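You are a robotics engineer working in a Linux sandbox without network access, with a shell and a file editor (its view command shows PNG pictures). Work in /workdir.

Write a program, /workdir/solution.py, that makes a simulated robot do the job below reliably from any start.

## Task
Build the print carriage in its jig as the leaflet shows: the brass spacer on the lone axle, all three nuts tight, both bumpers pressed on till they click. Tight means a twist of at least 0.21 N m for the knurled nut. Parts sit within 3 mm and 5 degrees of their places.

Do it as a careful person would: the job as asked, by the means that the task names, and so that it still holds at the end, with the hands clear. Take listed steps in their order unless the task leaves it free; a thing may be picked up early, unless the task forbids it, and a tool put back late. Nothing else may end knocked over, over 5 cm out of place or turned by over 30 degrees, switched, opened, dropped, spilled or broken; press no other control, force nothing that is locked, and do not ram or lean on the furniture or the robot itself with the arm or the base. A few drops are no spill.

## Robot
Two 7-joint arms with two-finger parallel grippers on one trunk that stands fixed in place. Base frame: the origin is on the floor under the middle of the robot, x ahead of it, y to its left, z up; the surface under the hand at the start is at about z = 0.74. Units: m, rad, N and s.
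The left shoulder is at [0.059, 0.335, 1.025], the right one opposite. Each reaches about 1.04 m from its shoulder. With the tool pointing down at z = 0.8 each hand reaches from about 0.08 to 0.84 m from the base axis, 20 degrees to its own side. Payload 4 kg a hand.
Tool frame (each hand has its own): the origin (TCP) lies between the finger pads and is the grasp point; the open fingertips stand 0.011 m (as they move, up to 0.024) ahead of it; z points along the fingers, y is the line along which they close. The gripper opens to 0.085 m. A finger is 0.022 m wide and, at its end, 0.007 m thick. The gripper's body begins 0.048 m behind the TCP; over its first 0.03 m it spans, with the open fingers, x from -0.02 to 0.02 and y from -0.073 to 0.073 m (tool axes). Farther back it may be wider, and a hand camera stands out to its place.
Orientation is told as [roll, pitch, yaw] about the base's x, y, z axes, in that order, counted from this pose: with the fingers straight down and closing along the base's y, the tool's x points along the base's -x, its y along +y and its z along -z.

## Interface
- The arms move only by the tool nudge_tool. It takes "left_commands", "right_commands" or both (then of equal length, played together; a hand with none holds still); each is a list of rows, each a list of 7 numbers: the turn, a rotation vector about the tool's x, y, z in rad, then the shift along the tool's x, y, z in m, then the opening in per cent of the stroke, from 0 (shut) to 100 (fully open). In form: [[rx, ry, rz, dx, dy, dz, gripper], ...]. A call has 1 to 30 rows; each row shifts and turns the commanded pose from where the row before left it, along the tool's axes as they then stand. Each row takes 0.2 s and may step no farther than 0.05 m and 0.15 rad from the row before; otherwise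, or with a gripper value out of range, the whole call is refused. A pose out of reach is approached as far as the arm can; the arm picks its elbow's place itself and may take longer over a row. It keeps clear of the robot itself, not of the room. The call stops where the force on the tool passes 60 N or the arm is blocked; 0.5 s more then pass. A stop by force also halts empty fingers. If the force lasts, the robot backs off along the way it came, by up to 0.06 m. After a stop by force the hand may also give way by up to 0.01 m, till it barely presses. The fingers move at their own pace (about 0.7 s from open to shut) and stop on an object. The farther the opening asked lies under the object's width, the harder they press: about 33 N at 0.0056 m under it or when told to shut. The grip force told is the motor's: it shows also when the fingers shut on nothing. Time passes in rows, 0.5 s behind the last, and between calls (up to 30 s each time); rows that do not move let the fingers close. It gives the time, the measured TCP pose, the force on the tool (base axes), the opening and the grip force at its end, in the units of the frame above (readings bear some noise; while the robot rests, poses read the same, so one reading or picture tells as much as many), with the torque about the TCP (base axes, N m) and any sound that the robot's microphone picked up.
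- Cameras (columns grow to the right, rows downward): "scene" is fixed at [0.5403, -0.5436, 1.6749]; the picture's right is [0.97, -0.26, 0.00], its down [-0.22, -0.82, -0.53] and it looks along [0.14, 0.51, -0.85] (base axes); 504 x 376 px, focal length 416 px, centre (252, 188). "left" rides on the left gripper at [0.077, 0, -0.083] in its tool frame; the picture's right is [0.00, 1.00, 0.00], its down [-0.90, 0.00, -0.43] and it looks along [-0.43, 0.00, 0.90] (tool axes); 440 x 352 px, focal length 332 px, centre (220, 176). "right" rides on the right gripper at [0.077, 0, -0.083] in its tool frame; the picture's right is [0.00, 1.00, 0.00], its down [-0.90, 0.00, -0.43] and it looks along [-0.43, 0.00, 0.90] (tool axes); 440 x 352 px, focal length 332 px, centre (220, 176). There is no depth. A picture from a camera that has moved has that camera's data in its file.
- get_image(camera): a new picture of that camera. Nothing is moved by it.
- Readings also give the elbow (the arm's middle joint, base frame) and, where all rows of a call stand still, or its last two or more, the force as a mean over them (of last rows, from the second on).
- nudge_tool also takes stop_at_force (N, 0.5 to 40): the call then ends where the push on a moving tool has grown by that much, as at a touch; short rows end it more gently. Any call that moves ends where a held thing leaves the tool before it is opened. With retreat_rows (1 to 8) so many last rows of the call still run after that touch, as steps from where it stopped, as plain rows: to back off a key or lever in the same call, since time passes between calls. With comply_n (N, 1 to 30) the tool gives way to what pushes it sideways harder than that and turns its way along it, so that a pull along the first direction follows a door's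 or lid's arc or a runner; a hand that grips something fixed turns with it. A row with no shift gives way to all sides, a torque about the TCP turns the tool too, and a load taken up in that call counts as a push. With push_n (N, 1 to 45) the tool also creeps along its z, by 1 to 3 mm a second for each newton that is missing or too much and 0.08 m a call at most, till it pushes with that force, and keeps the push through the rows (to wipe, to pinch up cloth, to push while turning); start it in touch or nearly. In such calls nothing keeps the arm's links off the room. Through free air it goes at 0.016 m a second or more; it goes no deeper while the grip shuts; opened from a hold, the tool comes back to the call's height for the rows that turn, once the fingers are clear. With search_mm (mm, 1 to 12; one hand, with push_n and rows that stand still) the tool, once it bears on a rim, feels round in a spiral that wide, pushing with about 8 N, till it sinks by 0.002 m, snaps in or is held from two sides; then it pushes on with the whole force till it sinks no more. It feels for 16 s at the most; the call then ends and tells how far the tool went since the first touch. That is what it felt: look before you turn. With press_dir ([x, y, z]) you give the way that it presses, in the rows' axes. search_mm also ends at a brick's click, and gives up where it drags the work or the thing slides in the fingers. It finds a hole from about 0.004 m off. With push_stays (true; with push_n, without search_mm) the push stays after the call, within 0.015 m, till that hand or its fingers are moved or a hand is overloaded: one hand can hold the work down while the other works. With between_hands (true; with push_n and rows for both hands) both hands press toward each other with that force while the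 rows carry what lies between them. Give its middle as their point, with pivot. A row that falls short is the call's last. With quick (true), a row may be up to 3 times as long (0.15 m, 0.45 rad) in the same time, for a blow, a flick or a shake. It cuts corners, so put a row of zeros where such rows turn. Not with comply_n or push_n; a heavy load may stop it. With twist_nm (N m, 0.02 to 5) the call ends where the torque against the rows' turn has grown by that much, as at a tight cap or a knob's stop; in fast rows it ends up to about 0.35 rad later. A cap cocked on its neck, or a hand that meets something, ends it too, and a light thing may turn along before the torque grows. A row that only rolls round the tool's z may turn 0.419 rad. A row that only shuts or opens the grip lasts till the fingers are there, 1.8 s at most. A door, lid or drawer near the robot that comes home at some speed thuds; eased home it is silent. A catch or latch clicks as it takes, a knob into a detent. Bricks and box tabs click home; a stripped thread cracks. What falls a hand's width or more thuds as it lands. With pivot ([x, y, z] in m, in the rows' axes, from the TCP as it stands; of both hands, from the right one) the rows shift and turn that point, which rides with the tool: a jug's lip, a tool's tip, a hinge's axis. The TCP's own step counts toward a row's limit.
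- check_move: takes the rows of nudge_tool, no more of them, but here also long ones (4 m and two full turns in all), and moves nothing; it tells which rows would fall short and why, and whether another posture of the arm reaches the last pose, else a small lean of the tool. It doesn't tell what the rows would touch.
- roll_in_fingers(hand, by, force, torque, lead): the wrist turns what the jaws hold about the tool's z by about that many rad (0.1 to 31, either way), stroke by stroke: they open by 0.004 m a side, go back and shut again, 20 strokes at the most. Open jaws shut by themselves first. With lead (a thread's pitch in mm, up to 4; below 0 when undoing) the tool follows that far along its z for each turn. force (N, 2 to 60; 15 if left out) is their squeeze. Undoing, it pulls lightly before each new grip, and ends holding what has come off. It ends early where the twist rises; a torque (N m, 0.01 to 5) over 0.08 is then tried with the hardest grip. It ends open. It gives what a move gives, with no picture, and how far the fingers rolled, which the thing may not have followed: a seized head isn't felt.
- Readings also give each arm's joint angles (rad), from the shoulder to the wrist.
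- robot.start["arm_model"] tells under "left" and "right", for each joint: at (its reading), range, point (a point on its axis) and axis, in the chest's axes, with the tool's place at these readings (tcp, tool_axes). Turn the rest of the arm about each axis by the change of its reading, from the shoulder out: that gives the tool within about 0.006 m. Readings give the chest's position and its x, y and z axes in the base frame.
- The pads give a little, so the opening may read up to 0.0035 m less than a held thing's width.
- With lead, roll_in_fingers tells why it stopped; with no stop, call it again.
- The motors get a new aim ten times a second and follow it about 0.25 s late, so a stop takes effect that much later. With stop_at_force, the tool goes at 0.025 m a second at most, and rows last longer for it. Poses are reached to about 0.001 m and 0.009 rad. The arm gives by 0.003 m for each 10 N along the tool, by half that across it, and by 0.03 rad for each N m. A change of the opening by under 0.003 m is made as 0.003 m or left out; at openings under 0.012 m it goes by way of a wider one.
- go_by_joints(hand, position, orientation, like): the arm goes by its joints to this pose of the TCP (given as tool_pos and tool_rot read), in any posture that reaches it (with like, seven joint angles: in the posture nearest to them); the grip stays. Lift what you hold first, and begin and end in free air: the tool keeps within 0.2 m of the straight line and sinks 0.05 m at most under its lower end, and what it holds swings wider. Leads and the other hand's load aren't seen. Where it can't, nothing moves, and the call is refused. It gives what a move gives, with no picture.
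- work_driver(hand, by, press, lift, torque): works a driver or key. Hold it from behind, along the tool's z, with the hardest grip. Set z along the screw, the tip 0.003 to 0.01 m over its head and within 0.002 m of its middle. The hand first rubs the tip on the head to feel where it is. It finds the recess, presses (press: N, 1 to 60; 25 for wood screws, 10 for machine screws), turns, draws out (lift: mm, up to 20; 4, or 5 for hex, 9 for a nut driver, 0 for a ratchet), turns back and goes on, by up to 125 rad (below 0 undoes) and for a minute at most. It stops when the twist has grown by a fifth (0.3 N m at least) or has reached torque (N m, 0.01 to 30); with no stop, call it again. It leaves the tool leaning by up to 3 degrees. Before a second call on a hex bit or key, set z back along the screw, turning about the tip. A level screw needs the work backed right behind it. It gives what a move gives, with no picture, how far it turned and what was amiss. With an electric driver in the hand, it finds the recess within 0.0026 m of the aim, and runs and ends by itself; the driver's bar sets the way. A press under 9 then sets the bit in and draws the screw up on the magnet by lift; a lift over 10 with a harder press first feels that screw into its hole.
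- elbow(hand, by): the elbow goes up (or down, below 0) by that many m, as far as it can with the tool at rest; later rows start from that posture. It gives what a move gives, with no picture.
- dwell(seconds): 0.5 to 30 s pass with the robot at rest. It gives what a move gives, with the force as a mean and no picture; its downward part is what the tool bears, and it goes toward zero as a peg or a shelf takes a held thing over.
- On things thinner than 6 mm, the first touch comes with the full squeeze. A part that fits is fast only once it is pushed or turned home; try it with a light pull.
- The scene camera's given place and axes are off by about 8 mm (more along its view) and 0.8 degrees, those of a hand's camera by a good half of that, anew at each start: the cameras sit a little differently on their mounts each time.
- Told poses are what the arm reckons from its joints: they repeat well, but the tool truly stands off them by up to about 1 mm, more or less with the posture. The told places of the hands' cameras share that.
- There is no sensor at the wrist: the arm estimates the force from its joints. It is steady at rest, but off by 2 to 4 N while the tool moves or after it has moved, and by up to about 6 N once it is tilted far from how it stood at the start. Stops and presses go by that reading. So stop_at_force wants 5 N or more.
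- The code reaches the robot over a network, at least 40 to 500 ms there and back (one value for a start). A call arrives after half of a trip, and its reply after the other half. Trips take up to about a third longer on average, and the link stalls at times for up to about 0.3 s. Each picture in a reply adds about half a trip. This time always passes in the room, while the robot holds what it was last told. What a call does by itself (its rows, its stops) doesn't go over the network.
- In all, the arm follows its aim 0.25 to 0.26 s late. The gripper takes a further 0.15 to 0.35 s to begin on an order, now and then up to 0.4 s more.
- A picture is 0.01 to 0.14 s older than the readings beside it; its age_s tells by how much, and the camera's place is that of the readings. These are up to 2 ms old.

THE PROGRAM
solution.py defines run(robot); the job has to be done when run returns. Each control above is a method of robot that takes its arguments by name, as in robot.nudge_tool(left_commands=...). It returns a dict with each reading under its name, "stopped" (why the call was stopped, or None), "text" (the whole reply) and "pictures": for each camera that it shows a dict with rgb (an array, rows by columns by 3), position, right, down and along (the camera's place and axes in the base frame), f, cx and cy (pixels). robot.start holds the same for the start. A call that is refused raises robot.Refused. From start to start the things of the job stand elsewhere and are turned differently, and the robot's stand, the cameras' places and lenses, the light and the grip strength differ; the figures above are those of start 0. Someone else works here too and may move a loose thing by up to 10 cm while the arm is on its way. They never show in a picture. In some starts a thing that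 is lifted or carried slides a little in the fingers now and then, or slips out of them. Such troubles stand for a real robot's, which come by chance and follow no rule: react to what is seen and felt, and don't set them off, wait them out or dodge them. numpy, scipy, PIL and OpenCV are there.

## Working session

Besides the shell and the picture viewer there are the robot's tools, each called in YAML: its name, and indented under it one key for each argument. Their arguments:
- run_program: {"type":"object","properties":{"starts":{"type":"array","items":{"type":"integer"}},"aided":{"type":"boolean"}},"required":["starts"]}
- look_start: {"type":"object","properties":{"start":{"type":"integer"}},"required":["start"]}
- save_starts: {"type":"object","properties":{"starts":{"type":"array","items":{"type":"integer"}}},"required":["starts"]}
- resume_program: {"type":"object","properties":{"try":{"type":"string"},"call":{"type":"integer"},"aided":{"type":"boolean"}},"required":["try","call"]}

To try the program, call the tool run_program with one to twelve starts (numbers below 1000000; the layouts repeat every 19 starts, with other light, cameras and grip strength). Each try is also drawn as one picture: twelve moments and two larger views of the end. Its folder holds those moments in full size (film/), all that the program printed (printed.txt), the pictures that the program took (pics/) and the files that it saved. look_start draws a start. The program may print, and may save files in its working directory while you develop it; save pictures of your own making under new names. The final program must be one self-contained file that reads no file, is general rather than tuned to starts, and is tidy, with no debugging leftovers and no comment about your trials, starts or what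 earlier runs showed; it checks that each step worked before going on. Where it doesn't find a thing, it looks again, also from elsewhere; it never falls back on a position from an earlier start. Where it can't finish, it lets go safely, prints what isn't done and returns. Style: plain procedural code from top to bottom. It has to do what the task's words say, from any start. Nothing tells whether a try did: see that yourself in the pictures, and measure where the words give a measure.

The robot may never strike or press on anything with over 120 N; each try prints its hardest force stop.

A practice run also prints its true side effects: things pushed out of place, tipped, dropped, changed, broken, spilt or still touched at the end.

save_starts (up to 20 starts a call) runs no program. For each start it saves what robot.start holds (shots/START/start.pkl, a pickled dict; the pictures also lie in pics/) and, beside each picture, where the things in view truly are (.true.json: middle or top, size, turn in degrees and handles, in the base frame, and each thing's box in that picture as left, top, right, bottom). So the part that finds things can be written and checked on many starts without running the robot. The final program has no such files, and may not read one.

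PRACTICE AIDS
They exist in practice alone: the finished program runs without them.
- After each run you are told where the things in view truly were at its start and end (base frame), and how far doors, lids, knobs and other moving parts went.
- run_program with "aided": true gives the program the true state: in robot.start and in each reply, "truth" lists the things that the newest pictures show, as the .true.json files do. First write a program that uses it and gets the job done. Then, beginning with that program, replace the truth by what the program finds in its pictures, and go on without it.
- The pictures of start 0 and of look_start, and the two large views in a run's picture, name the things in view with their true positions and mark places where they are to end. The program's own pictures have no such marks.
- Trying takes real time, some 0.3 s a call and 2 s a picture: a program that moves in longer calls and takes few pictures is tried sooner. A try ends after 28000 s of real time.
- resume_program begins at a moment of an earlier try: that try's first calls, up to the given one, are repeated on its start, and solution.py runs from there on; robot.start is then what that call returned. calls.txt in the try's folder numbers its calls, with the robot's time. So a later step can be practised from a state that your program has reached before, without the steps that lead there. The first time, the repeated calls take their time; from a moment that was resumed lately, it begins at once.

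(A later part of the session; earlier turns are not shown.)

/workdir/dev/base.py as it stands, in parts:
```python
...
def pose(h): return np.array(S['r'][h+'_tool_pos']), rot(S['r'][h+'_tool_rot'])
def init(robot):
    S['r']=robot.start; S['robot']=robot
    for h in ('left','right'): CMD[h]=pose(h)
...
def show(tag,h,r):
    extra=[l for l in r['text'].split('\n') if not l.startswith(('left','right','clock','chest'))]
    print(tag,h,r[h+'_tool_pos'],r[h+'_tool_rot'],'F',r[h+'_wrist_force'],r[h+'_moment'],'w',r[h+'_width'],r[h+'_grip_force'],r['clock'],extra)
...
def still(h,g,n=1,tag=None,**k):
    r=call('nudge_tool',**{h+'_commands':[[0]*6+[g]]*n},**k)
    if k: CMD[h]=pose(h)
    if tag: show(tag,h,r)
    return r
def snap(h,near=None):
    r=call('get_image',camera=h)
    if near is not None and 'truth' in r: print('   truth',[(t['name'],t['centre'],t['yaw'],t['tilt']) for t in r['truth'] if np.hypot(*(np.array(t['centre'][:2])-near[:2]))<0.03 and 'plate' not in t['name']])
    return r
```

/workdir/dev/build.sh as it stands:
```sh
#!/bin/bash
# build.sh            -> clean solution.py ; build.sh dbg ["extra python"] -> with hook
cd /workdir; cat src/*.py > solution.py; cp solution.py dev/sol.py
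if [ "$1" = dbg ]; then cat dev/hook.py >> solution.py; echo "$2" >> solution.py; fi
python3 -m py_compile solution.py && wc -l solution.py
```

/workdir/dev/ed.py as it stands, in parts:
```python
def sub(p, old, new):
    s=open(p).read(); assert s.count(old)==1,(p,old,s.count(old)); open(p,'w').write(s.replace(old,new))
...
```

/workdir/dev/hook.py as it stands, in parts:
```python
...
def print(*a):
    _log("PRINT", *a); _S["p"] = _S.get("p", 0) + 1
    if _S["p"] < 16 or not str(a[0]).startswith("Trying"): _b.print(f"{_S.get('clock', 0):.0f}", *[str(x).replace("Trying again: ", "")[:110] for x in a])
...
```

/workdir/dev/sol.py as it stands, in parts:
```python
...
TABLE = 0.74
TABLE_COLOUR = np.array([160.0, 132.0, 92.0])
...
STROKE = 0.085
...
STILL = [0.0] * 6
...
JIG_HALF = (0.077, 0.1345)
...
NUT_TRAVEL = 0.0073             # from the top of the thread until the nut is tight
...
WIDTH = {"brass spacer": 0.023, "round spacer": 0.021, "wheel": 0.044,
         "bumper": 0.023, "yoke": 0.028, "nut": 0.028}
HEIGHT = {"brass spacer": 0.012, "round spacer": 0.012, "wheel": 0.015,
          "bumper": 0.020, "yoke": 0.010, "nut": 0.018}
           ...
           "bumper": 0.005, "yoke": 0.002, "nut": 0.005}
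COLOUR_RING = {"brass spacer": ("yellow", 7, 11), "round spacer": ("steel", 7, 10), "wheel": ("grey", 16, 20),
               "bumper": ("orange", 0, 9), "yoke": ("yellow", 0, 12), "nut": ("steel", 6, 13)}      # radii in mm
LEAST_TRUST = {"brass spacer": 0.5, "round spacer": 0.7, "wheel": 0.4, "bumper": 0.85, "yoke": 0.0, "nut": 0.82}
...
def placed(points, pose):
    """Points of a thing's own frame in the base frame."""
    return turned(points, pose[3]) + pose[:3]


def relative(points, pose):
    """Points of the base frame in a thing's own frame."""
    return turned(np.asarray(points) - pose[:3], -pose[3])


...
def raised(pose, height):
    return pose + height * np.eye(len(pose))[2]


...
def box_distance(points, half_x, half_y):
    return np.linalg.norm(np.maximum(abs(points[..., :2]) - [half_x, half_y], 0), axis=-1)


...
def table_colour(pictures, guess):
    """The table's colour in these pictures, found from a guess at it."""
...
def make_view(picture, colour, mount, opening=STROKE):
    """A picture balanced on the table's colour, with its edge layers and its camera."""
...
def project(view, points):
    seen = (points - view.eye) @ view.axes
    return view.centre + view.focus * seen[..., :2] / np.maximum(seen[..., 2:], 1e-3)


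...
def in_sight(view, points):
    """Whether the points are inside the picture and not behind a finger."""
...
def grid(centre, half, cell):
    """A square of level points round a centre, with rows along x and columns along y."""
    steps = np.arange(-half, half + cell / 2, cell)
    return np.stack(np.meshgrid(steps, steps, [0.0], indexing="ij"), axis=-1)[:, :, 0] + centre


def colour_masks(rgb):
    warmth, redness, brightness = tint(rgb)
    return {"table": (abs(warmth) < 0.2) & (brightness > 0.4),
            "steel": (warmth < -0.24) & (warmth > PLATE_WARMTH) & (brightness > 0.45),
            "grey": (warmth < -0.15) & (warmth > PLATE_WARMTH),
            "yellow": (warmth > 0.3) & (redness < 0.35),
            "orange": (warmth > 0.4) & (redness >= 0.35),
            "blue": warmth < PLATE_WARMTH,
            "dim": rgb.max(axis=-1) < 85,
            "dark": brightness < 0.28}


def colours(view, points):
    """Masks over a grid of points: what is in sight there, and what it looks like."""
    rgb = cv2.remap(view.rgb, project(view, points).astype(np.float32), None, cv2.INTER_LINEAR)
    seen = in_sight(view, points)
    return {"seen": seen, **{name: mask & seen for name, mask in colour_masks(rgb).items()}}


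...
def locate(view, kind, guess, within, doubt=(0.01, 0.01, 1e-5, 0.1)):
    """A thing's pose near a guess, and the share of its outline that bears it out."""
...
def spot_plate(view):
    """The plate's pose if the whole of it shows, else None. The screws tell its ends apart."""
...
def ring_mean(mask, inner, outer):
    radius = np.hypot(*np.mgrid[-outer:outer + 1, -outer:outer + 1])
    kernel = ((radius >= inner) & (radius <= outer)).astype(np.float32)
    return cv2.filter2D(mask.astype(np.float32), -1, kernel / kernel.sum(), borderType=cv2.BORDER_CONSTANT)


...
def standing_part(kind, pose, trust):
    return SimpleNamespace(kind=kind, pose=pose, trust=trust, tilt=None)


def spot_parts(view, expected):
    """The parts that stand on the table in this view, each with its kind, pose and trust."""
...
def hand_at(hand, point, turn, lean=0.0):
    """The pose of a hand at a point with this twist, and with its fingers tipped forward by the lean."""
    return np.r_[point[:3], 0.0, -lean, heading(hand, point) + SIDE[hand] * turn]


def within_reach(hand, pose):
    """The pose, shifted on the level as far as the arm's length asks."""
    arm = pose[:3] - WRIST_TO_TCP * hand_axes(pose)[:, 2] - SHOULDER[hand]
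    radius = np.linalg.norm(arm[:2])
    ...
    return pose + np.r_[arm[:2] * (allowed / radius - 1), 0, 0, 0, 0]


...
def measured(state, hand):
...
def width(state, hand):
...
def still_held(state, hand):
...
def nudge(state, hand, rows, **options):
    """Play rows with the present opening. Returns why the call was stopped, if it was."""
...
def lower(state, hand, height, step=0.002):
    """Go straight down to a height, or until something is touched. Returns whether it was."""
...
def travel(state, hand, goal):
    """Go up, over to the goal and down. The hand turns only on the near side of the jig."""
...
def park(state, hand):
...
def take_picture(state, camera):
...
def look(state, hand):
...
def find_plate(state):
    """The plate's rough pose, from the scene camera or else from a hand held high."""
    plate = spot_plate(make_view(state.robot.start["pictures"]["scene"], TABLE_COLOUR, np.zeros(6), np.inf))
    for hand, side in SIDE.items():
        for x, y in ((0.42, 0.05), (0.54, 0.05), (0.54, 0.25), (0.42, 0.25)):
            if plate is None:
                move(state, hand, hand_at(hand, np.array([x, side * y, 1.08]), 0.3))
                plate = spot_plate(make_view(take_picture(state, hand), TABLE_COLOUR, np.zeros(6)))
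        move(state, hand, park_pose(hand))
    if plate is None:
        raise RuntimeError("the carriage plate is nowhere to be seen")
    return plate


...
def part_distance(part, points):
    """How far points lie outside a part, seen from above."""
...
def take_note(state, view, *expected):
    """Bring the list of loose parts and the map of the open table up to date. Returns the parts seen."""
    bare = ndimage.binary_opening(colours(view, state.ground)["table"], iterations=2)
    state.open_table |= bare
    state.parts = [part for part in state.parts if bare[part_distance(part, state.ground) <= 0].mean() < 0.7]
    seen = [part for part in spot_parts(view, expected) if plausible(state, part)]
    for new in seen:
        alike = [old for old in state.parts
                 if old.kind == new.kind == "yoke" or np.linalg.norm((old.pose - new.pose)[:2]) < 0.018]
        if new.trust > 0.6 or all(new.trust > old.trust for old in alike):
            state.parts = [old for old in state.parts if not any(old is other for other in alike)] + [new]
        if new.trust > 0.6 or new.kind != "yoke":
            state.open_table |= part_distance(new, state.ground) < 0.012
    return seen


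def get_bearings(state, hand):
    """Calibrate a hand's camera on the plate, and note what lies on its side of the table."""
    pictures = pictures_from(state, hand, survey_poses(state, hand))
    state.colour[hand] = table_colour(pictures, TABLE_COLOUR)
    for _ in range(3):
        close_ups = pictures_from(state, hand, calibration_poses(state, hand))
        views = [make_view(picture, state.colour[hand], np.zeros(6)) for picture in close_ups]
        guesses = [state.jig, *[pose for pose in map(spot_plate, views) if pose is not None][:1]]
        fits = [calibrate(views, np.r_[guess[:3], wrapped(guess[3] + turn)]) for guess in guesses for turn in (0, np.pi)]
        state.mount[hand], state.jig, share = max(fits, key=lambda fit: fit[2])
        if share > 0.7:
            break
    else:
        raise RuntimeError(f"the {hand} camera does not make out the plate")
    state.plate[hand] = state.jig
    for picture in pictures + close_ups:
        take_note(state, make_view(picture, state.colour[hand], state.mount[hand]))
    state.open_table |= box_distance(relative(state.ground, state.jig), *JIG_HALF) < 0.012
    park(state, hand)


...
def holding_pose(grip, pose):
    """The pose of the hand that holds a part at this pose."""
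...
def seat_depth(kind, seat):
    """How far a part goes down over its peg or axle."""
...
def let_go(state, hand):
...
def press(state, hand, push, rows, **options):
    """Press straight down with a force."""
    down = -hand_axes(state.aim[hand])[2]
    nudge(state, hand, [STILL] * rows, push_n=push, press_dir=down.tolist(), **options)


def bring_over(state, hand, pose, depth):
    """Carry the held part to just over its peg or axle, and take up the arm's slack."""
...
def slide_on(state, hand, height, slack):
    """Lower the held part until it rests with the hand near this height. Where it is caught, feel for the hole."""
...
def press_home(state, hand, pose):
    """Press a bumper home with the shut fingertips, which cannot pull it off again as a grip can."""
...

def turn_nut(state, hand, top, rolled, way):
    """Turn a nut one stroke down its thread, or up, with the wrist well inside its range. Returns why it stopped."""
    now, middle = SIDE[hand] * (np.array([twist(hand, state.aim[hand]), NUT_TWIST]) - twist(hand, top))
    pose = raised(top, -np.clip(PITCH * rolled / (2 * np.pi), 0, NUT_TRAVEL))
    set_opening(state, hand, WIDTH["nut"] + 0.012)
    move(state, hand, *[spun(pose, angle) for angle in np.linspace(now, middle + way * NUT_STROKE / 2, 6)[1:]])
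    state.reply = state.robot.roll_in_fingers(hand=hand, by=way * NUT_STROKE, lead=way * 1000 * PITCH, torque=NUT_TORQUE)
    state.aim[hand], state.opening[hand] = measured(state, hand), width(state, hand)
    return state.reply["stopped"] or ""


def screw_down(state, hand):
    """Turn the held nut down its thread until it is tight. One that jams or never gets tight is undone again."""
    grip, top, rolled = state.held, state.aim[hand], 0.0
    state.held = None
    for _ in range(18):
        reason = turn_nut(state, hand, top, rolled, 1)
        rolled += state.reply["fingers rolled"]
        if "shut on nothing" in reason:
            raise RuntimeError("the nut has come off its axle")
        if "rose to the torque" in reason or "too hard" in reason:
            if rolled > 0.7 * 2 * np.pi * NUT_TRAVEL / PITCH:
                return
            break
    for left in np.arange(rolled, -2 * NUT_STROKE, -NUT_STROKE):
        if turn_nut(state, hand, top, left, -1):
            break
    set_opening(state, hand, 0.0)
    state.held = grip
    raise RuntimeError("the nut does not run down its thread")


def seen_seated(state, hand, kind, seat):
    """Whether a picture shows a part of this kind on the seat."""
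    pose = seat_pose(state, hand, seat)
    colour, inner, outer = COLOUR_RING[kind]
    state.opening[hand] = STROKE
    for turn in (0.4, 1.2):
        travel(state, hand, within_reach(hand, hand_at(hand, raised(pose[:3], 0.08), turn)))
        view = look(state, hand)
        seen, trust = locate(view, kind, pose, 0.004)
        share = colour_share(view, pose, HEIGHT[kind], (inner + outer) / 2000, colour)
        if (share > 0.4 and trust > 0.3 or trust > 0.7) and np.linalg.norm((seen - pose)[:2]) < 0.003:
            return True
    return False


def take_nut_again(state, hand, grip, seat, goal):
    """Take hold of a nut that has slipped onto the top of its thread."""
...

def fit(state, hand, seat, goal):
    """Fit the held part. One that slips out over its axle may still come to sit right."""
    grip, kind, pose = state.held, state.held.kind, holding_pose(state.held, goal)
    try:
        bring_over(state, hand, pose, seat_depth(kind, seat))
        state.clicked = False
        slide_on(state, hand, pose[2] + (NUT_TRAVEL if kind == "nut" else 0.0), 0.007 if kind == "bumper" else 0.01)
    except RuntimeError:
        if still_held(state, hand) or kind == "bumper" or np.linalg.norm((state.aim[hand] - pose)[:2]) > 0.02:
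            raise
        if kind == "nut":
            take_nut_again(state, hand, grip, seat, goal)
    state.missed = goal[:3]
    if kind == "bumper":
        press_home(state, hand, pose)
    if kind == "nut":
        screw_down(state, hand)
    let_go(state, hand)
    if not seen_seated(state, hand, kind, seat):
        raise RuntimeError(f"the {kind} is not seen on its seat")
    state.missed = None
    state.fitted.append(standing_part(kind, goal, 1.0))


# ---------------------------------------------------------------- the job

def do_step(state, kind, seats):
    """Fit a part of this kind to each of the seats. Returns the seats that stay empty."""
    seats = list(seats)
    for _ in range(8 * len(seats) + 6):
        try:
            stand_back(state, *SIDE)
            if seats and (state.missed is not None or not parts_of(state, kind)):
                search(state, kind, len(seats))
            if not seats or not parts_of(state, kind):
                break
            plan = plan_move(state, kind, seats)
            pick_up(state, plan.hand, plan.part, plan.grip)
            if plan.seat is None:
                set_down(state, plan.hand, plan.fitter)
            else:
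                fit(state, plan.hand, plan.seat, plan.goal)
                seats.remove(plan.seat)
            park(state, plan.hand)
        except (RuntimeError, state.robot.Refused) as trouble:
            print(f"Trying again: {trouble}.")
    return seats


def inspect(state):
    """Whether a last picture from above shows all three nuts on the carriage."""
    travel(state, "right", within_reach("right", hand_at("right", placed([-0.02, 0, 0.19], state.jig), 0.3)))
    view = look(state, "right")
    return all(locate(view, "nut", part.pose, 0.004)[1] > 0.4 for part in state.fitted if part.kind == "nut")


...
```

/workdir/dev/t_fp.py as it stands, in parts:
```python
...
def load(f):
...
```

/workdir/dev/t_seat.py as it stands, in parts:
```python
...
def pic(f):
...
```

```bash
cd /workdir && ls runs/025_start123 | grep -v "pkl" ; cat dev/ed.py; cat > dev/t_sur.py <<'E'
import sys,glob,pickle,collections
sys.path.insert(0,'dev')
import sol
from sol import *
from t_seat import pic
for run in sorted(sum([glob.glob(f'runs/{a}*') for a in sys.argv[1:]],[])):
    st=pickle.load(open(f'{run}/state_brass_spacer.pkl','rb'))
    P=sorted([f for f in glob.glob(f'{run}/pics/*.png') if not f.split('/')[-1].startswith('000')],key=lambda f:int(f.split('/')[-1].split('_')[0]))[:20]
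    V=[make_view(pic(f),st['colour'][f.split('_')[-1][:-4]],st['mount'][f.split('_')[-1][:-4]]) for f in P if 'scene' not in f]
    for col in ('steel','grey'):
        COLOUR_RING['round spacer']=(col,7,10); COLOUR_RING['nut']=(col,6,13)
        cnt=collections.Counter(); false=[]
        for v in V:
            for p in spot_parts(v,[]):
                if box_distance(relative(p.pose[:3], st['jig']), *JIG_HALF)<0.005: continue
                m=[i for i,q in enumerate(st['parts']) if q.kind==p.kind and np.linalg.norm((q.pose-p.pose)[:2])<0.01]
                if m: cnt[m[0]]+=1
                elif p.trust>.2: false.append((p.kind[:3],*p.pose[:2].round(2).tolist(),round(float(p.trust),2)))
        print(run[5:],col,len(st['parts']),' '.join(f"{q.kind[:2]}{cnt[i]}" for i,q in sorted(enumerate(st['parts']),key=lambda t:t[1].kind)),false,flush=True)
E
export OMP_NUM_THREADS=1; time python3 dev/t_sur.py 025
```

```text
calls.txt
film
film.png
log.txt
pics
printed.txt
solution.py
def sub(p, old, new):
    s=open(p).read(); assert s.count(old)==1,(p,old,s.count(old)); open(p,'w').write(s.replace(old,new))
A,V,F,M,L,P,J=['src/'+n+'.py' for n in ('a_head','b_vision','bb_fallen','c_motion','d_looking','e_plan','f_job')]; H='dev/hook.py'
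025_start108 steel 12 br2 bu2 bu2 nu2 nu2 nu6 ro2 ro8 wh3 wh2 wh6 yo4 []
025_start108 grey 12 br2 bu2 bu2 nu2 nu2 nu6 ro2 ro8 wh3 wh2 wh6 yo4 []
025_start109 steel 12 br5 bu2 bu6 nu3 nu10 nu4 ro3 ro4 wh3 wh2 wh5 yo2 []
025_start109 grey 12 br5 bu2 bu6 nu3 nu10 nu4 ro3 ro4 wh3 wh2 wh5 yo2 []
025_start110 steel 12 br6 bu2 bu2 nu1 nu4 nu4 ro2 ro4 wh3 wh2 wh4 yo3 [('yok', 0.7, -0.16, 0.29)]
025_start110 grey 12 br6 bu2 bu2 nu2 nu3 nu4 ro2 ro4 wh3 wh2 wh4 yo3 [('yok', 0.7, -0.16, 0.29)]
025_start111 steel 12 br2 bu3 bu5 nu4 nu7 nu4 ro2 ro9 wh2 wh4 wh4 yo2 []
025_start111 grey 12 br2 bu3 bu5 nu4 nu7 nu4 ro2 ro9 wh2 wh4 wh4 yo2 []
025_start112 steel 12 br1 bu2 bu5 nu3 nu2 nu4 ro2 ro6 wh3 wh3 wh6 yo2 []
025_start112 grey 12 br1 bu2 bu5 nu3 nu2 nu4 ro2 ro7 wh3 wh3 wh6 yo2 []
025_start113 steel 11 br1 bu3 bu5 nu3 nu2 ro2 ro6 wh4 wh2 wh4 yo2 [('nut', 0.75, -0.21, 0.98), ('nut', 0.75, -0.21, 1.0), ('nut', 0.75, -0.21, 0.95)]
025_start113 grey 11 br1 bu3 bu5 nu3 nu3 ro2 ro6 wh4 wh2 wh4 yo2 [('nut', 0.75, -0.21, 0.91), ('nut', 0.75, -0.21, 1.0), ('nut', 0.75, -0.21, 0.95)]
025_start114 steel 12 br2 bu3 bu6 nu2 nu9 nu8 ro2 ro2 wh3 wh3 wh8 yo2 []
025_start114 grey 12 br2 bu3 bu6 nu2 nu9 nu8 ro2 ro2 wh3 wh3 wh8 yo2 []
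025_start115 steel 12 br3 bu2 bu9 nu2 nu8 nu4 ro2 ro2 wh3 wh4 wh8 yo3 []
025_start115 grey 12 br3 bu2 bu9 nu2 nu8 nu4 ro2 ro2 wh3 wh4 wh8 yo3 []
025_start116 steel 12 br2 bu3 bu2 nu2 nu6 nu4 ro2 ro4 wh3 wh5 wh4 yo4 []
025_start116 grey 12 br2 bu3 bu2 nu2 nu6 nu4 ro2 ro4 wh3 wh5 wh4 yo4 []
025_start117 steel 12 br2 bu5 bu11 nu3 nu2 nu4 ro5 ro12 wh2 wh3 wh8 yo2 [('yok', 0.67, -0.38, 0.38)]
025_start117 grey 12 br2 bu5 bu11 nu3 nu2 nu4 ro5 ro12 wh2 wh3 wh8 yo2 [('yok', 0.67, -0.38, 0.38)]
025_start118 steel 12 br2 bu6 bu6 nu1 nu1 nu10 ro4 ro4 wh3 wh3 wh5 yo3 []
025_start118 grey 12 br2 bu6 bu6 nu1 nu1 nu10 ro5 ro4 wh3 wh3 wh5 yo3 []
025_start123 steel 10 br4 bu1 bu3 nu3 ro3 ro5 wh2 wh3 wh2 yo1 []
025_start123 grey 10 br4 bu1 bu3 nu3 ro3 ro5 wh2 wh3 wh2 yo1 []
real	2m58.079s
user	2m52.436s
sys	0m1.455s
```

```bash
cd /workdir && cat dev/base.py > solution.py && cat >> solution.py <<'E'

def run(robot):
    init(robot); h='right'
    show('start',h,robot.start)
    for k in range(3):
        r=still(h,0,2,tag='search',push_n=10,search_mm=3)
        p,R=pose(h)
        r=still(h,0,2,tag='rest')
        snap(h,p)
    for i in range(3): print('.')
E
echo ok
```

```text
ok
```

resume_program:
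  try: "025_start110"
  call: 283
  aided: true

```text
start 110: the program ran to its end; ended at 521 s after 9 calls; force stops 0; side effects: carriage nut is still touched; picture: runs/026_start110/film.png
truly, at the start (base frame, m): round wheel spacer middle [0.482, 0.336, 0.746], turned -150.0 degrees; guide wheel middle [0.681, 0.39, 0.747], turned 129.0 degrees; round wheel spacer middle [0.499, 0.182, 0.746], turned -160.0 degrees; guide wheel middle [0.498, 0.067, 0.747], turned 179.0 degrees; hex wheel spacer middle [0.662, 0.211, 0.746], turned 9.0 degrees; guide wheel middle [0.625, 0.293, 0.747], turned -47.0 degrees; wheel yoke middle [0.712, -0.2, 0.745], turned -11.0 degrees; knurled nut middle [0.551, -0.106, 0.749], turned 111.0 degrees; knurled nut middle [0.461, 0.125, 0.749], turned -97.0 degrees; knurled nut middle [0.612, -0.382, 0.749], turned 110.0 degrees; end bumper middle [0.565, -0.296, 0.75], turned 176.0 degrees; end bumper middle [0.542, -0.23, 0.75], turned 51.0 degrees; carriage plate middle [0.64, 0.03, 0.783], turned -90.0 degrees
truly, at the end (base frame, m): round wheel spacer middle [0.674, 0.088, 0.77], turned 175.0 degrees; guide wheel middle [0.674, -0.028, 0.783], turned 99.0 degrees; round wheel spacer middle [0.674, -0.028, 0.77], turned -163.0 degrees; guide wheel middle [0.604, 0.03, 0.783], turned -166.0 degrees; hex wheel spacer middle [0.604, 0.03, 0.77], turned -30.0 degrees; guide wheel middle [0.673, 0.087, 0.783], turned -65.0 degrees; wheel yoke middle [0.638, 0.03, 0.8], turned -90.0 degrees; knurled nut middle [0.551, -0.106, 0.749], turned 111.0 degrees; knurled nut middle [0.461, 0.125, 0.749], turned -97.0 degrees; knurled nut middle [0.604, 0.029, 0.821], turned 147.0 degrees; end bumper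 middle [0.604, 0.107, 0.774], turned -150.0 degrees; end bumper middle [0.604, -0.049, 0.774], turned 67.0 degrees; carriage plate middle [0.64, 0.03, 0.783], turned -90.0 degrees; leaflet middle [0.966, 0.044, 0.873], turned -96.0 degrees
start right [0.6042, 0.03, 0.8431] [-0.003, -0.002, 0.262] F [0.4, 0.1, 0.2] [0.0, 0.26, 0.13] w 0.0269 39.3 484.6 ["stopped in row 7 (right hand): the force on the tool changed by as much as was asked; the commanded pose now lies on the row's line, as far along as the tool got"]
search right [0.6062, 0.0314, 0.8394] [-0.004, 0.011, 0.265] F [1.5, 0.1, 0.7] [-0.06, 0.17, 0.17] w 0.0269 39.0 492.1 ['the right tool went since the first touch: [0.0019, 0.0011, -0.0036]', 'stopped in row 2 (right hand): it sank and bears again, or is held from two sides; the commanded pose is now the measured one']
rest right [0.6062, 0.0314, 0.8394] [-0.004, 0.011, 0.265] F [1.4, 0.2, 0.3] [-0.05, 0.18, 0.16] w 0.0269 39.1 493.2 []
   truth [('guide wheel', [0.603, 0.03, 0.783], -166.0, 0), ('hex wheel spacer', [0.604, 0.031, 0.77], -31.0, 0), ('knurled nut', [0.604, 0.03, 0.821], 150.0, 0)]
search right [0.6072, 0.0302, 0.8383] [-0.002, 0.003, 0.224] F [5.2, 2.5, 1.6] [-0.14, 0.4, 0.16] w 0.0269 39.2 510.8 ['the right tool went since the first touch: [0.0008, -0.0012, -0.0012]']
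rest right [0.6072, 0.0302, 0.8383] [-0.003, 0.002, 0.224] F [5.1, 2.5, 1.6] [-0.18, 0.37, 0.15] w 0.0269 38.5 511.9 []
   truth [('guide wheel', [0.604, 0.029, 0.783], -166.0, 0), ('hex wheel spacer', [0.605, 0.03, 0.77], -31.0, 0), ('knurled nut', [0.604, 0.029, 0.821], 148.0, 0)]
search right [0.6063, 0.03, 0.838] [0.007, -0.014, 0.215] F [1.8, -0.1, 0.7] [0.18, 0.28, 0.09] w 0.0269 39.0 519.5 ['the right tool went since the first touch: [-0.0008, -0.0001, -0.0003]', 'stopped in row 2 (right hand): it sank and bears again, or is held from two sides; the commanded pose is now the measured one']
rest right [0.6063, 0.03, 0.838] [0.007, -0.014, 0.215] F [1.8, -0.1, 0.1] [0.19, 0.3, 0.08] w 0.0269 39.1 520.6 []
   truth [('guide wheel', [0.604, 0.03, 0.783], -166.0, 0), ('hex wheel spacer', [0.604, 0.03, 0.77], -30.0, 0), ('knurled nut', [0.604, 0.029, 0.821], 147.0, 0)]
.
.
.
```

```bash
cd /workdir && cat > dev/t_sur2.py <<'E'
import sys,glob,pickle
sys.path.insert(0,'dev')
from sol import *
from t_seat import pic
run='runs/'+sys.argv[1]; kind=sys.argv[2]; pts=np.array(list(map(float,sys.argv[3:]))).reshape(-1,2)
st=pickle.load(open(f'{run}/state_brass_spacer.pkl','rb')); print([(p.kind[:3],*p.pose[:2].round(3).tolist()) for p in st['parts']], st['colour'])
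P=sorted([f for f in glob.glob(f'{run}/pics/*.png') if not f.split('/')[-1].startswith('000')],key=lambda f:int(f.split('/')[-1].split('_')[0]))[:20]
rows=[]
for x,y in pts:
    ims=[]
    for f in P:
        h=f.split('_')[-1][:-4]; v=make_view(pic(f),st['colour'][h],st['mount'][h]); g=np.array([x,y,TABLE,0])
        if not in_sight(v,np.array([[x,y,TABLE+.01]])).all(): continue
        pose,tr=locate(v,kind,g,.006); G=grid([x,y,TABLE+.015],.03,.001); m=colours(v,G); c,i,o=COLOUR_RING[kind]
        G2=grid([x,y,TABLE],.014,.004)
        print(f[-13:],(x,y),f'trust {tr:.2f} own {ring_mean(m[c],i,o).max():.2f} grey {ring_mean(m["grey"],i,o).max():.2f} bare {ring_mean(m["table"],18,22).max():.2f} under {colours(v,G2)["table"].mean():.2f}')
        p=project(v,pose[:3]+[0,0,.01]); M=np.array([[.4,0,p[0]-30],[0,.4,p[1]-30]])
        ims.append(cv2.warpAffine(np.clip(v.rgb[...,::-1],0,255).astype(np.uint8),M,(150,150),flags=cv2.WARP_INVERSE_MAP|cv2.INTER_LINEAR))
    rows.append(np.hstack((ims+[np.zeros((150,150,3),np.uint8)]*8)[:8]))
cv2.imwrite('/tmp/m_'+sys.argv[1]+'.png',np.vstack(rows))
E
export OMP_NUM_THREADS=1; python3 dev/t_sur2.py 025_start123 nut .576 -.109 .606 -.158 .529 -.248;  python3 dev/t_sur2.py 025_start113 nut .747 -.209; python3 -c "
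import cv2,numpy as np
cv2.imwrite('/tmp/m.png',np.vstack([cv2.imread('/tmp/m_025_start123.png'),cv2.imread('/tmp/m_025_start113.png')]))"
```

```text
[('whe', 0.835, 0.182), ('bum', 0.501, -0.056), ('whe', 0.546, 0.225), ('rou', 0.763, 0.27), ('whe', 0.583, 0.322), ('rou', 0.669, 0.235), ('bum', 0.542, 0.164), ('nut', 0.577, -0.108), ('bra', 0.562, 0.036), ('yok', 0.582, 0.052)] {'left': array([123., 107.,  75.]), 'right': array([90., 71., 54.])}
/017_left.png (np.float64(0.576), np.float64(-0.109)) trust 1.00 own 1.00 grey 1.00 bare 1.00 under 0.61
/024_left.png (np.float64(0.576), np.float64(-0.109)) trust 1.00 own 0.92 grey 0.95 bare 0.80 under 0.48
/029_left.png (np.float64(0.576), np.float64(-0.109)) trust 1.00 own 0.65 grey 0.68 bare 0.72 under 0.56
044_right.png (np.float64(0.576), np.float64(-0.109)) trust 1.00 own 0.15 grey 0.87 bare 0.19 under 0.19
046_right.png (np.float64(0.576), np.float64(-0.109)) trust 1.00 own 0.00 grey 0.70 bare 0.27 under 0.53
056_right.png (np.float64(0.576), np.float64(-0.109)) trust 1.00 own 0.00 grey 0.80 bare 0.25 under 0.22
044_right.png (np.float64(0.606), np.float64(-0.158)) trust 1.00 own 0.17 grey 0.86 bare 0.19 under 0.16
046_right.png (np.float64(0.606), np.float64(-0.158)) trust 1.00 own 0.00 grey 0.80 bare 0.25 under 0.38
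048_right.png (np.float64(0.606), np.float64(-0.158)) trust 1.00 own 0.00 grey 0.73 bare 0.18 under 0.25
034_right.png (np.float64(0.529), np.float64(-0.248)) trust 1.00 own 0.00 grey 0.08 bare 0.26 under 0.52
046_right.png (np.float64(0.529), np.float64(-0.248)) trust 1.00 own 0.00 grey 0.76 bare 0.24 under 0.42
[('bra', 0.46, 0.474), ('whe', 0.724, 0.247), ('whe', 0.456, 0.259), ('rou', 0.518, 0.376), ('rou', 0.614, 0.208), ('whe', 0.424, 0.115), ('bum', 0.666, -0.238), ('nut', 0.392, -0.086), ('nut', 0.411, -0.204), ('yok', 0.508, -0.204), ('bum', 0.615, -0.181)] {'left': array([122.,  98.,  68.]), 'right': array([142., 114.,  78.])}
/014_left.png (np.float64(0.747), np.float64(-0.209)) trust 0.93 own 0.60 grey 0.63 bare 0.69 under 0.59
037_right.png (np.float64(0.747), np.float64(-0.209)) trust 1.00 own 0.94 grey 0.97 bare 0.79 under 0.59
039_right.png (np.float64(0.747), np.float64(-0.209)) trust 1.00 own 1.00 grey 1.00 bare 1.00 under 0.53
041_right.png (np.float64(0.747), np.float64(-0.209)) trust 1.00 own 0.62 grey 0.64 bare 0.71 under 0.55
046_right.png (np.float64(0.747), np.float64(-0.209)) trust 1.00 own 0.71 grey 0.81 bare 0.75 under 0.81
```

View /tmp/m.png

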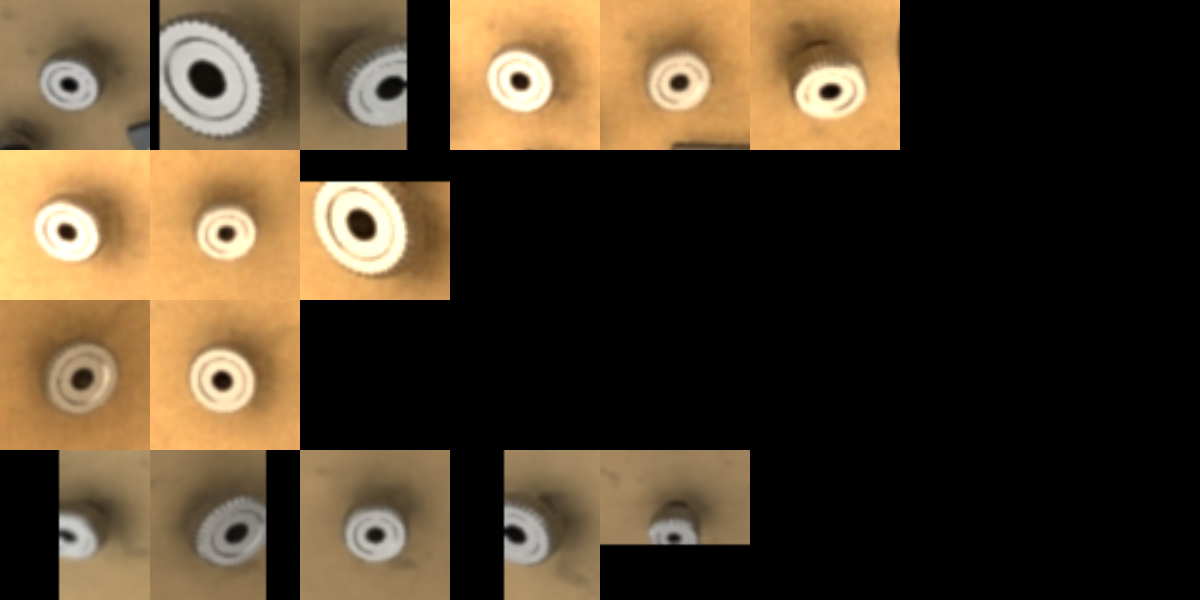

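```bash
cd /workdir && grep -B1 -A6 "BRING_OVER" runs/025_start115/log.txt | grep -A7 -m1 "0.83[0-9]*, 0.0, -0.0, [0-9.]*\] 0.01 " | cut -c1-330; python3 - <<'E'
import sys; sys.path.insert(0,'dev')
from ed import *
sub(A,'"round spacer": ("steel", 7, 10)','"round spacer": ("grey", 7, 10)')
sub(A,'"nut": ("steel", 6, 13)','"nut": ("grey", 6, 13)')
sub(V,'''def colour_masks(rgb):''','''def ground_colour(pictures, opening=STROKE):
    """The table's colour to a camera, found from the ground ahead of the robot, most of which is bare."""
    points, samples = grid([0.6, 0.0, TABLE], 0.45, 0.01)[30:-30].reshape(-1, 3), []
    for picture in pictures:
        view = make_view(picture, TABLE_COLOUR, np.zeros(6), opening)
        column, row = project(view, points[in_sight(view, points)]).astype(int).T
        samples.append(picture["rgb"][row, column])
    return table_colour(pictures, np.median(np.vstack(samples), axis=0))


def colour_masks(rgb):''')
sub(L,'''    plate = spot_plate(make_view(state.robot.start["pictures"]["scene"], TABLE_COLOUR, np.zeros(6), np.inf))
''','''    picture = state.robot.start["pictures"]["scene"]
    plate = spot_plate(make_view(picture, ground_colour([picture], np.inf), np.zeros(6), np.inf))
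''')
sub(L,'''                plate = spot_plate(make_view(take_picture(state, hand), TABLE_COLOUR, np.zeros(6)))
''','''                picture = take_picture(state, hand)
                plate = spot_plate(make_view(picture, ground_colour([picture]), np.zeros(6)))
''')
sub(L,'table_colour(pictures, TABLE_COLOUR)','ground_colour(pictures)')
sub(L,'''    bare = ndimage.binary_opening(colours(view, state.ground)["table"], iterations=2)
    state.open_table |= bare
    state.parts = [part for part in state.parts if bare[part_distance(part, state.ground) <= 0].mean() < 0.7]
''','''    state.open_table |= ndimage.binary_opening(colours(view, state.ground)["table"], iterations=2)
    tops = [state.ground[part_distance(part, state.ground) <= 0] + [0, 0, HEIGHT[part.kind]] for part in state.parts]
    state.parts = [part for part, top in zip(state.parts, tops) if colours(view, top[None])["table"].mean() < 0.7]
''')
sub(J,'''    nudge(state, hand, [STILL] * rows, push_n=push, press_dir=down.tolist(), **options)
''','''    return nudge(state, hand, [STILL] * rows, push_n=push, press_dir=down.tolist(), **options) or ""
''')
sub(J,'"""Press straight down with a force."""','"""Press straight down with a force. Returns why the call ended, if it did so early."""')
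sub(J,'''def turn_nut(''','''def set_on_thread(state, hand, height):
    """Lower the held nut over its axle's tip. One that stood on the tip would fall off, so it feels for the hole."""
    lower(state, hand, height - 0.006)
    gap = measured(state, hand)[2] - height
    entered = -0.003 < gap < 0.001
    for _ in range(3):
        if not entered and gap > 0 and still_held(state, hand):
            entered = "sank" in press(state, hand, 12, 2, search_mm=4)
    if not (entered and still_held(state, hand)):
        raise RuntimeError("the nut does not go onto its axle")


def turn_nut(''')
sub(J,'''def screw_down(state, hand):
    """Turn the held nut down its thread until it is tight. One that jams or never gets tight is undone again."""
    grip, top, rolled = state.held, state.aim[hand], 0.0
    state.held = None
''','''def screw_down(state, hand, top):
    """Turn the held nut down its thread until it is tight. One that jams or never gets tight is undone again."""
    grip, rolled = state.held, 0.0
    state.held = None
''')
sub(J,'''        if "shut on nothing" in reason:
''','''        if "nothing" in reason or width(state, hand) < WIDTH["nut"] / 2:
''')
sub(J,'(share > 0.4 and trust > 0.3 or trust > 0.7)','(share > 0.6 and trust > 0.3 or trust > 0.5)')
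sub(J,'''        slide_on(state, hand, pose[2] + (NUT_TRAVEL if kind == "nut" else 0.0), 0.007 if kind == "bumper" else 0.01)
''','''        if kind == "nut":
            set_on_thread(state, hand, pose[2] + NUT_TRAVEL)
        else:
            slide_on(state, hand, pose[2], 0.007 if kind == "bumper" else 0.01)
''')
sub(J,'        screw_down(state, hand)\n','        screw_down(state, hand, raised(pose, NUT_TRAVEL))\n')
sub(J,'''    """Whether a last picture from above shows all three nuts on the carriage."""
    travel(state, "right", within_reach("right", hand_at("right", placed([-0.02, 0, 0.19], state.jig), 0.3)))
    view = look(state, "right")
    return all(locate(view, "nut", part.pose, 0.004)[1] > 0.4 for part in state.fitted if part.kind == "nut")
''','''    """Whether a last look from above shows that the nuts are all still on the carriage."""
    unseen = [part for part in state.fitted if part.kind == "nut"]
    state.opening["right"] = STROKE
    for turn in (0.3, 1.6):
        if unseen:
            travel(state, "right", within_reach("right", hand_at("right", placed([-0.02, 0, 0.19], state.jig), turn)))
            view = look(state, "right")
            unseen = [nut for nut in unseen if locate(view, "nut", nut.pose, 0.004)[1] < 0.4]
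    park(state, "right")
    return not unseen
''')
E
dev/build.sh; cat > dev/t_col.py <<'E'
import sys,glob,pickle
sys.path.insert(0,'dev')
from sol import *
from t_seat import pic
for run in sorted(sum([glob.glob(f'runs/{a}*') for a in sys.argv[1:]],[])):
    P=sorted([f for f in glob.glob(f'{run}/pics/*.png') if not f.split('/')[-1].startswith('000')],key=lambda f:int(f.split('/')[-1].split('_')[0]))[:20]
    out=[]
    for h in ('left','right'):
        ps=[pic(f) for f in P if h in f][:6]
        if len(ps)==6:
            a,b=table_colour(ps,TABLE_COLOUR),ground_colour(ps); out.append(f"{a} {b}" + (' <<<<' if abs(a-b).max()>6 else ''))
    try:
        s=pic(f'{run}/pics/000_scene.png'); a,b=table_colour([s],TABLE_COLOUR),ground_colour([s],np.inf)
        pl=spot_plate(make_view(s,b,np.zeros(6),np.inf))
        out.append(f"{a} {b}"+ (' <<<<' if abs(a-b).max()>6 else '')+f" {None if pl is None else pl.round(2)}")
    except Exception as e: out.append(str(e)[:40])
    print(run[5:],*out,sep=' | ')
E
export OMP_NUM_THREADS=1; python3 dev/t_col.py 019 024 025
```

```text
 533.8 #292 BRING_OVER  right [0.5537, 0.0796, 0.8359, 0.0, -0.0, 6.5452] 0.01 -> None [0.0s]
 536.2 #293   . nudge r 8 {'stop_at_force': 7} [0.5542, 0.0802, 0.8437] [0.003, -0.004, 0.261] F [-1.8, 0.5, 5.3] w 0.0274
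 538.0 #294   . nudge r 1  [0.5542, 0.0802, 0.8437] [0.002, -0.004, 0.261] F [-0.2, 1.9, -0.4] w 0.0403
 539.3 #295   . nudge r 3  [0.554, 0.08, 0.8392] [0.002, -0.004, 0.049] F [0.2, 0.8, -0.6] w 0.0403
 549.6 #296   . roll_ r 0 {'by': 3.5, 'torque': 0.38} [0.5541, 0.0801, 0.8387] [0.002, 0.002, 2.829] F [-2.5, 1.2, 3.3] w 0.0418 [0.3169, -0.0929, 1.2601] [-0.01, -0.31, -0.17] fingers rolled: 3.491 strokes: 2
 550.6 #297   . nudge r 1  [0.5541, 0.0802, 0.8386] [0.002, 0.002, 2.829] F [-2.5, 1.2, 3.3] w 0.0418
 556.8 #298   . nudge r 27  [0.5539, 0.0791, 0.8361] [0.009, 0.001, 0.04] F [0.5, 2.6, 0.4] w 0.0418
--
1572 solution.py
019_start100 | [131. 105.  74.] [131. 105.  74.] | [158. 129.  92.] [158. 129.  92.] | [135. 113.  76.] [135. 113.  76.] [0.48 0.03 0.76 0.  ]
019_start101 | [122.  99.  67.] [122.  99.  67.] | [125. 100.  68.] [125. 100.  68.] | [121.  98.  67.] [121.  98.  67.] [ 0.5  -0.03  0.76 -0.  ]
019_start102 | [147. 123.  97.] [147. 123.  97.] | [130. 109.  82.] [130. 109.  82.] | [127. 105.  76.] [127. 105.  76.] [ 0.55 -0.08  0.76  0.  ]
019_start103 | [137. 114.  82.] [137. 114.  82.] | [136. 118.  87.] [136. 118.  87.] | [144. 122.  87.] [144. 122.  87.] [ 0.6   0.15  0.76 -0.  ]
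019_start104 | [139. 112.  79.] [139. 112.  79.] | [147. 128.  97.] [147. 128.  97.] | [143. 115.  83.] [143. 115.  83.] [ 0.7   0.03  0.76 -0.  ]
019_start105 | [150. 120.  81.] [150. 120.  81.] | [142. 115.  80.] [142. 115.  80.] | [152. 122.  85.] [152. 122.  85.] [ 0.59  0.02  0.76 -0.  ]
019_start106 | [122.  99.  69.] [122.  99.  69.] | [132. 109.  77.] [132. 109.  77.] | [125. 103.  72.] [125. 103.  72.] [ 0.65  0.09  0.76 -0.01]
019_start107 | [144. 121.  84.] [144. 121.  84.] [ 0.65 -0.01  0.76 -0.  ]
024_start57 | [178. 142.  99.] [178. 142.  99.] | [149. 124.  87.] [149. 124.  87.] | [157. 131.  92.] [157. 131.  92.] [ 0.65 -0.02  0.76 -0.01]
024_start58 | [129. 104.  73.] [129. 104.  73.] | [115.  96.  68.] [115.  96.  68.] | [132. 104.  70.] [132. 104.  70.] [ 0.59  0.09  0.76 -0.  ]
024_start59 | [134. 104.  71.] [134. 104.  71.] | [133. 105.  73.] [133. 105.  73.] | [163. 131.  94.] [163. 131.  94.] [0.49 0.08 0.76 0.  ]
024_start60 | [139. 118.  85.] [139. 118.  85.] | [139. 128.  96.] [139. 128.  96.] | [154. 130.  94.] [154. 130.  94.] [ 0.58 -0.03  0.76 -0.  ]
024_start61 | [183. 148. 100.] [183. 148. 100.] | [144. 116.  77.] [144. 116.  77.] | [146. 127.  89.] [146. 127.  89.] [ 0.6  -0.02  0.76  0.  ]
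024_start62 | [133. 109.  78.] [133. 109.  78.] | [131. 106.  79.] [131. 106.  79.] | [125. 103.  76.] [125. 103.  76.] [ 0.49  0.05  0.76 -0.  ]
024_start63 | [126. 101.  67.] [126. 101.  67.] | [132. 106.  70.] [132. 106.  70.] | [141. 118.  81.] [141. 118.  81.] [ 0.49 -0.02  0.76  0.01]
024_start64 | [131. 105.  70.] [131. 105.  70.] | [139. 114.  78.] [139. 114.  78.] | [151. 119.  84.] [151. 119.  84.] [ 0.55 -0.07  0.76 -0.  ]
025_start108 | [108.  93.  69.] [108.  93.  69.] | [114. 101.  75.] [114. 101.  75.] | [120. 107.  80.] [120. 107.  80.] [ 0.59  0.06  0.76 -0.  ]
025_start109 | [123. 103.  73.] [123. 103.  73.] | [138. 118.  86.] [138. 118.  86.] | [139. 116.  84.] [139. 116.  84.] [0.64 0.08 0.76 0.  ]
025_start110 | [127. 103.  75.] [127. 103.  75.] | [148. 123.  90.] [148. 123.  90.] | [128. 111.  84.] [128. 111.  84.] [0.64 0.03 0.76 0.  ]
025_start111 | [135. 107.  73.] [135. 107.  73.] | [130. 105.  71.] [130. 105.  71.] | [156. 122.  82.] [156. 122.  82.] [0.5  0.14 0.76 0.  ]
025_start112 | [130. 104.  72.] [130. 104.  72.] | [120.  95.  65.] [120.  95.  65.] | [136. 113.  82.] [136. 113.  82.] [ 0.49  0.14  0.76 -0.01]
025_start113 | [122.  98.  68.] [122.  98.  68.] | [142. 114.  78.] [142. 114.  78.] | [117. 100.  72.] [117. 100.  72.] [ 0.58  0.03  0.76 -0.  ]
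025_start114 | [157. 126.  89.] [157. 126.  89.] | [122.  98.  70.] [122.  98.  70.] | [115.  92.  62.] [115.  92.  62.] [ 0.65 -0.03  0.76 -0.01]
025_start115 | [131. 106.  73.] [131. 106.  73.] | [135. 112.  79.] [135. 112.  79.] | [131. 110.  76.] [131. 110.  76.] [0.6  0.09 0.76 0.  ]
025_start116 | [133. 104.  73.] [133. 104.  73.] | [133. 100.  68.] [133. 100.  68.] | [147. 119.  85.] [147. 119.  85.] [0.46 0.08 0.76 0.  ]
025_start117 | [126. 103.  73.] [126. 103.  73.] | [144. 114.  78.] [144. 114.  78.] | [164. 134.  96.] [164. 134.  96.] [ 0.6  -0.02  0.76 -0.  ]
025_start118 | [134. 107.  77.] [134. 107.  77.] | [121. 100.  72.] [121. 100.  72.] | [127. 105.  77.] [127. 105.  77.] [ 0.58 -0.02  0.76 -0.01]
025_start123 | [123. 107.  75.] [123. 107.  75.] | [90. 71. 54.] [143. 100.  62.] <<<< | [129. 102.  69.] [129. 102.  69.] [0.67 0.02 0.76 0.  ]
```

```bash
cd /workdir && python3 - <<'E'
import sys; sys.path.insert(0,'dev')
from ed import *
s=open(J).read()
a=s.index('def fit(state, hand, seat, goal):'); b=s.index('# ---------------------------------------------------------------- the job')
s=s[:a]+'''def fit(state, hand, grip, seat, goal):
    """Fit the held part. One that slips out over its axle may still come to sit right."""
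    kind, pose = grip.kind, holding_pose(state.held, goal)
    try:
        bring_over(state, hand, pose, seat_depth(kind, seat))
        state.clicked = False
        if kind == "nut":
            set_on_thread(state, hand, pose[2] + NUT_TRAVEL)
        else:
            slide_on(state, hand, pose[2], 0.007 if kind == "bumper" else 0.01)
    except RuntimeError:
        if still_held(state, hand) or kind == "bumper" or np.linalg.norm((state.aim[hand] - pose)[:2]) > 0.02:
            raise
        if kind == "nut":
            take_nut_again(state, hand, grip, seat, goal)
    state.missed = goal[:3]
    if kind == "bumper":
        press_home(state, hand, holding_pose(grip, goal))
    if kind == "nut":
        screw_down(state, hand, holding_pose(grip, raised(goal, NUT_TRAVEL)))
    let_go(state, hand)
    if not seen_seated(state, hand, kind, seat):
        raise RuntimeError(f"the {kind} is not seen on its seat")
    state.missed = None
    state.fitted.append(standing_part(kind, goal, 1.0))


'''+s[b:]
open(J,'w').write(s)
sub(J,'fit(state, plan.hand, plan.seat, plan.goal)','fit(state, plan.hand, plan.grip, plan.seat, plan.goal)')
E
dev/build.sh dbg ""
```

```text
1649 solution.py
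```

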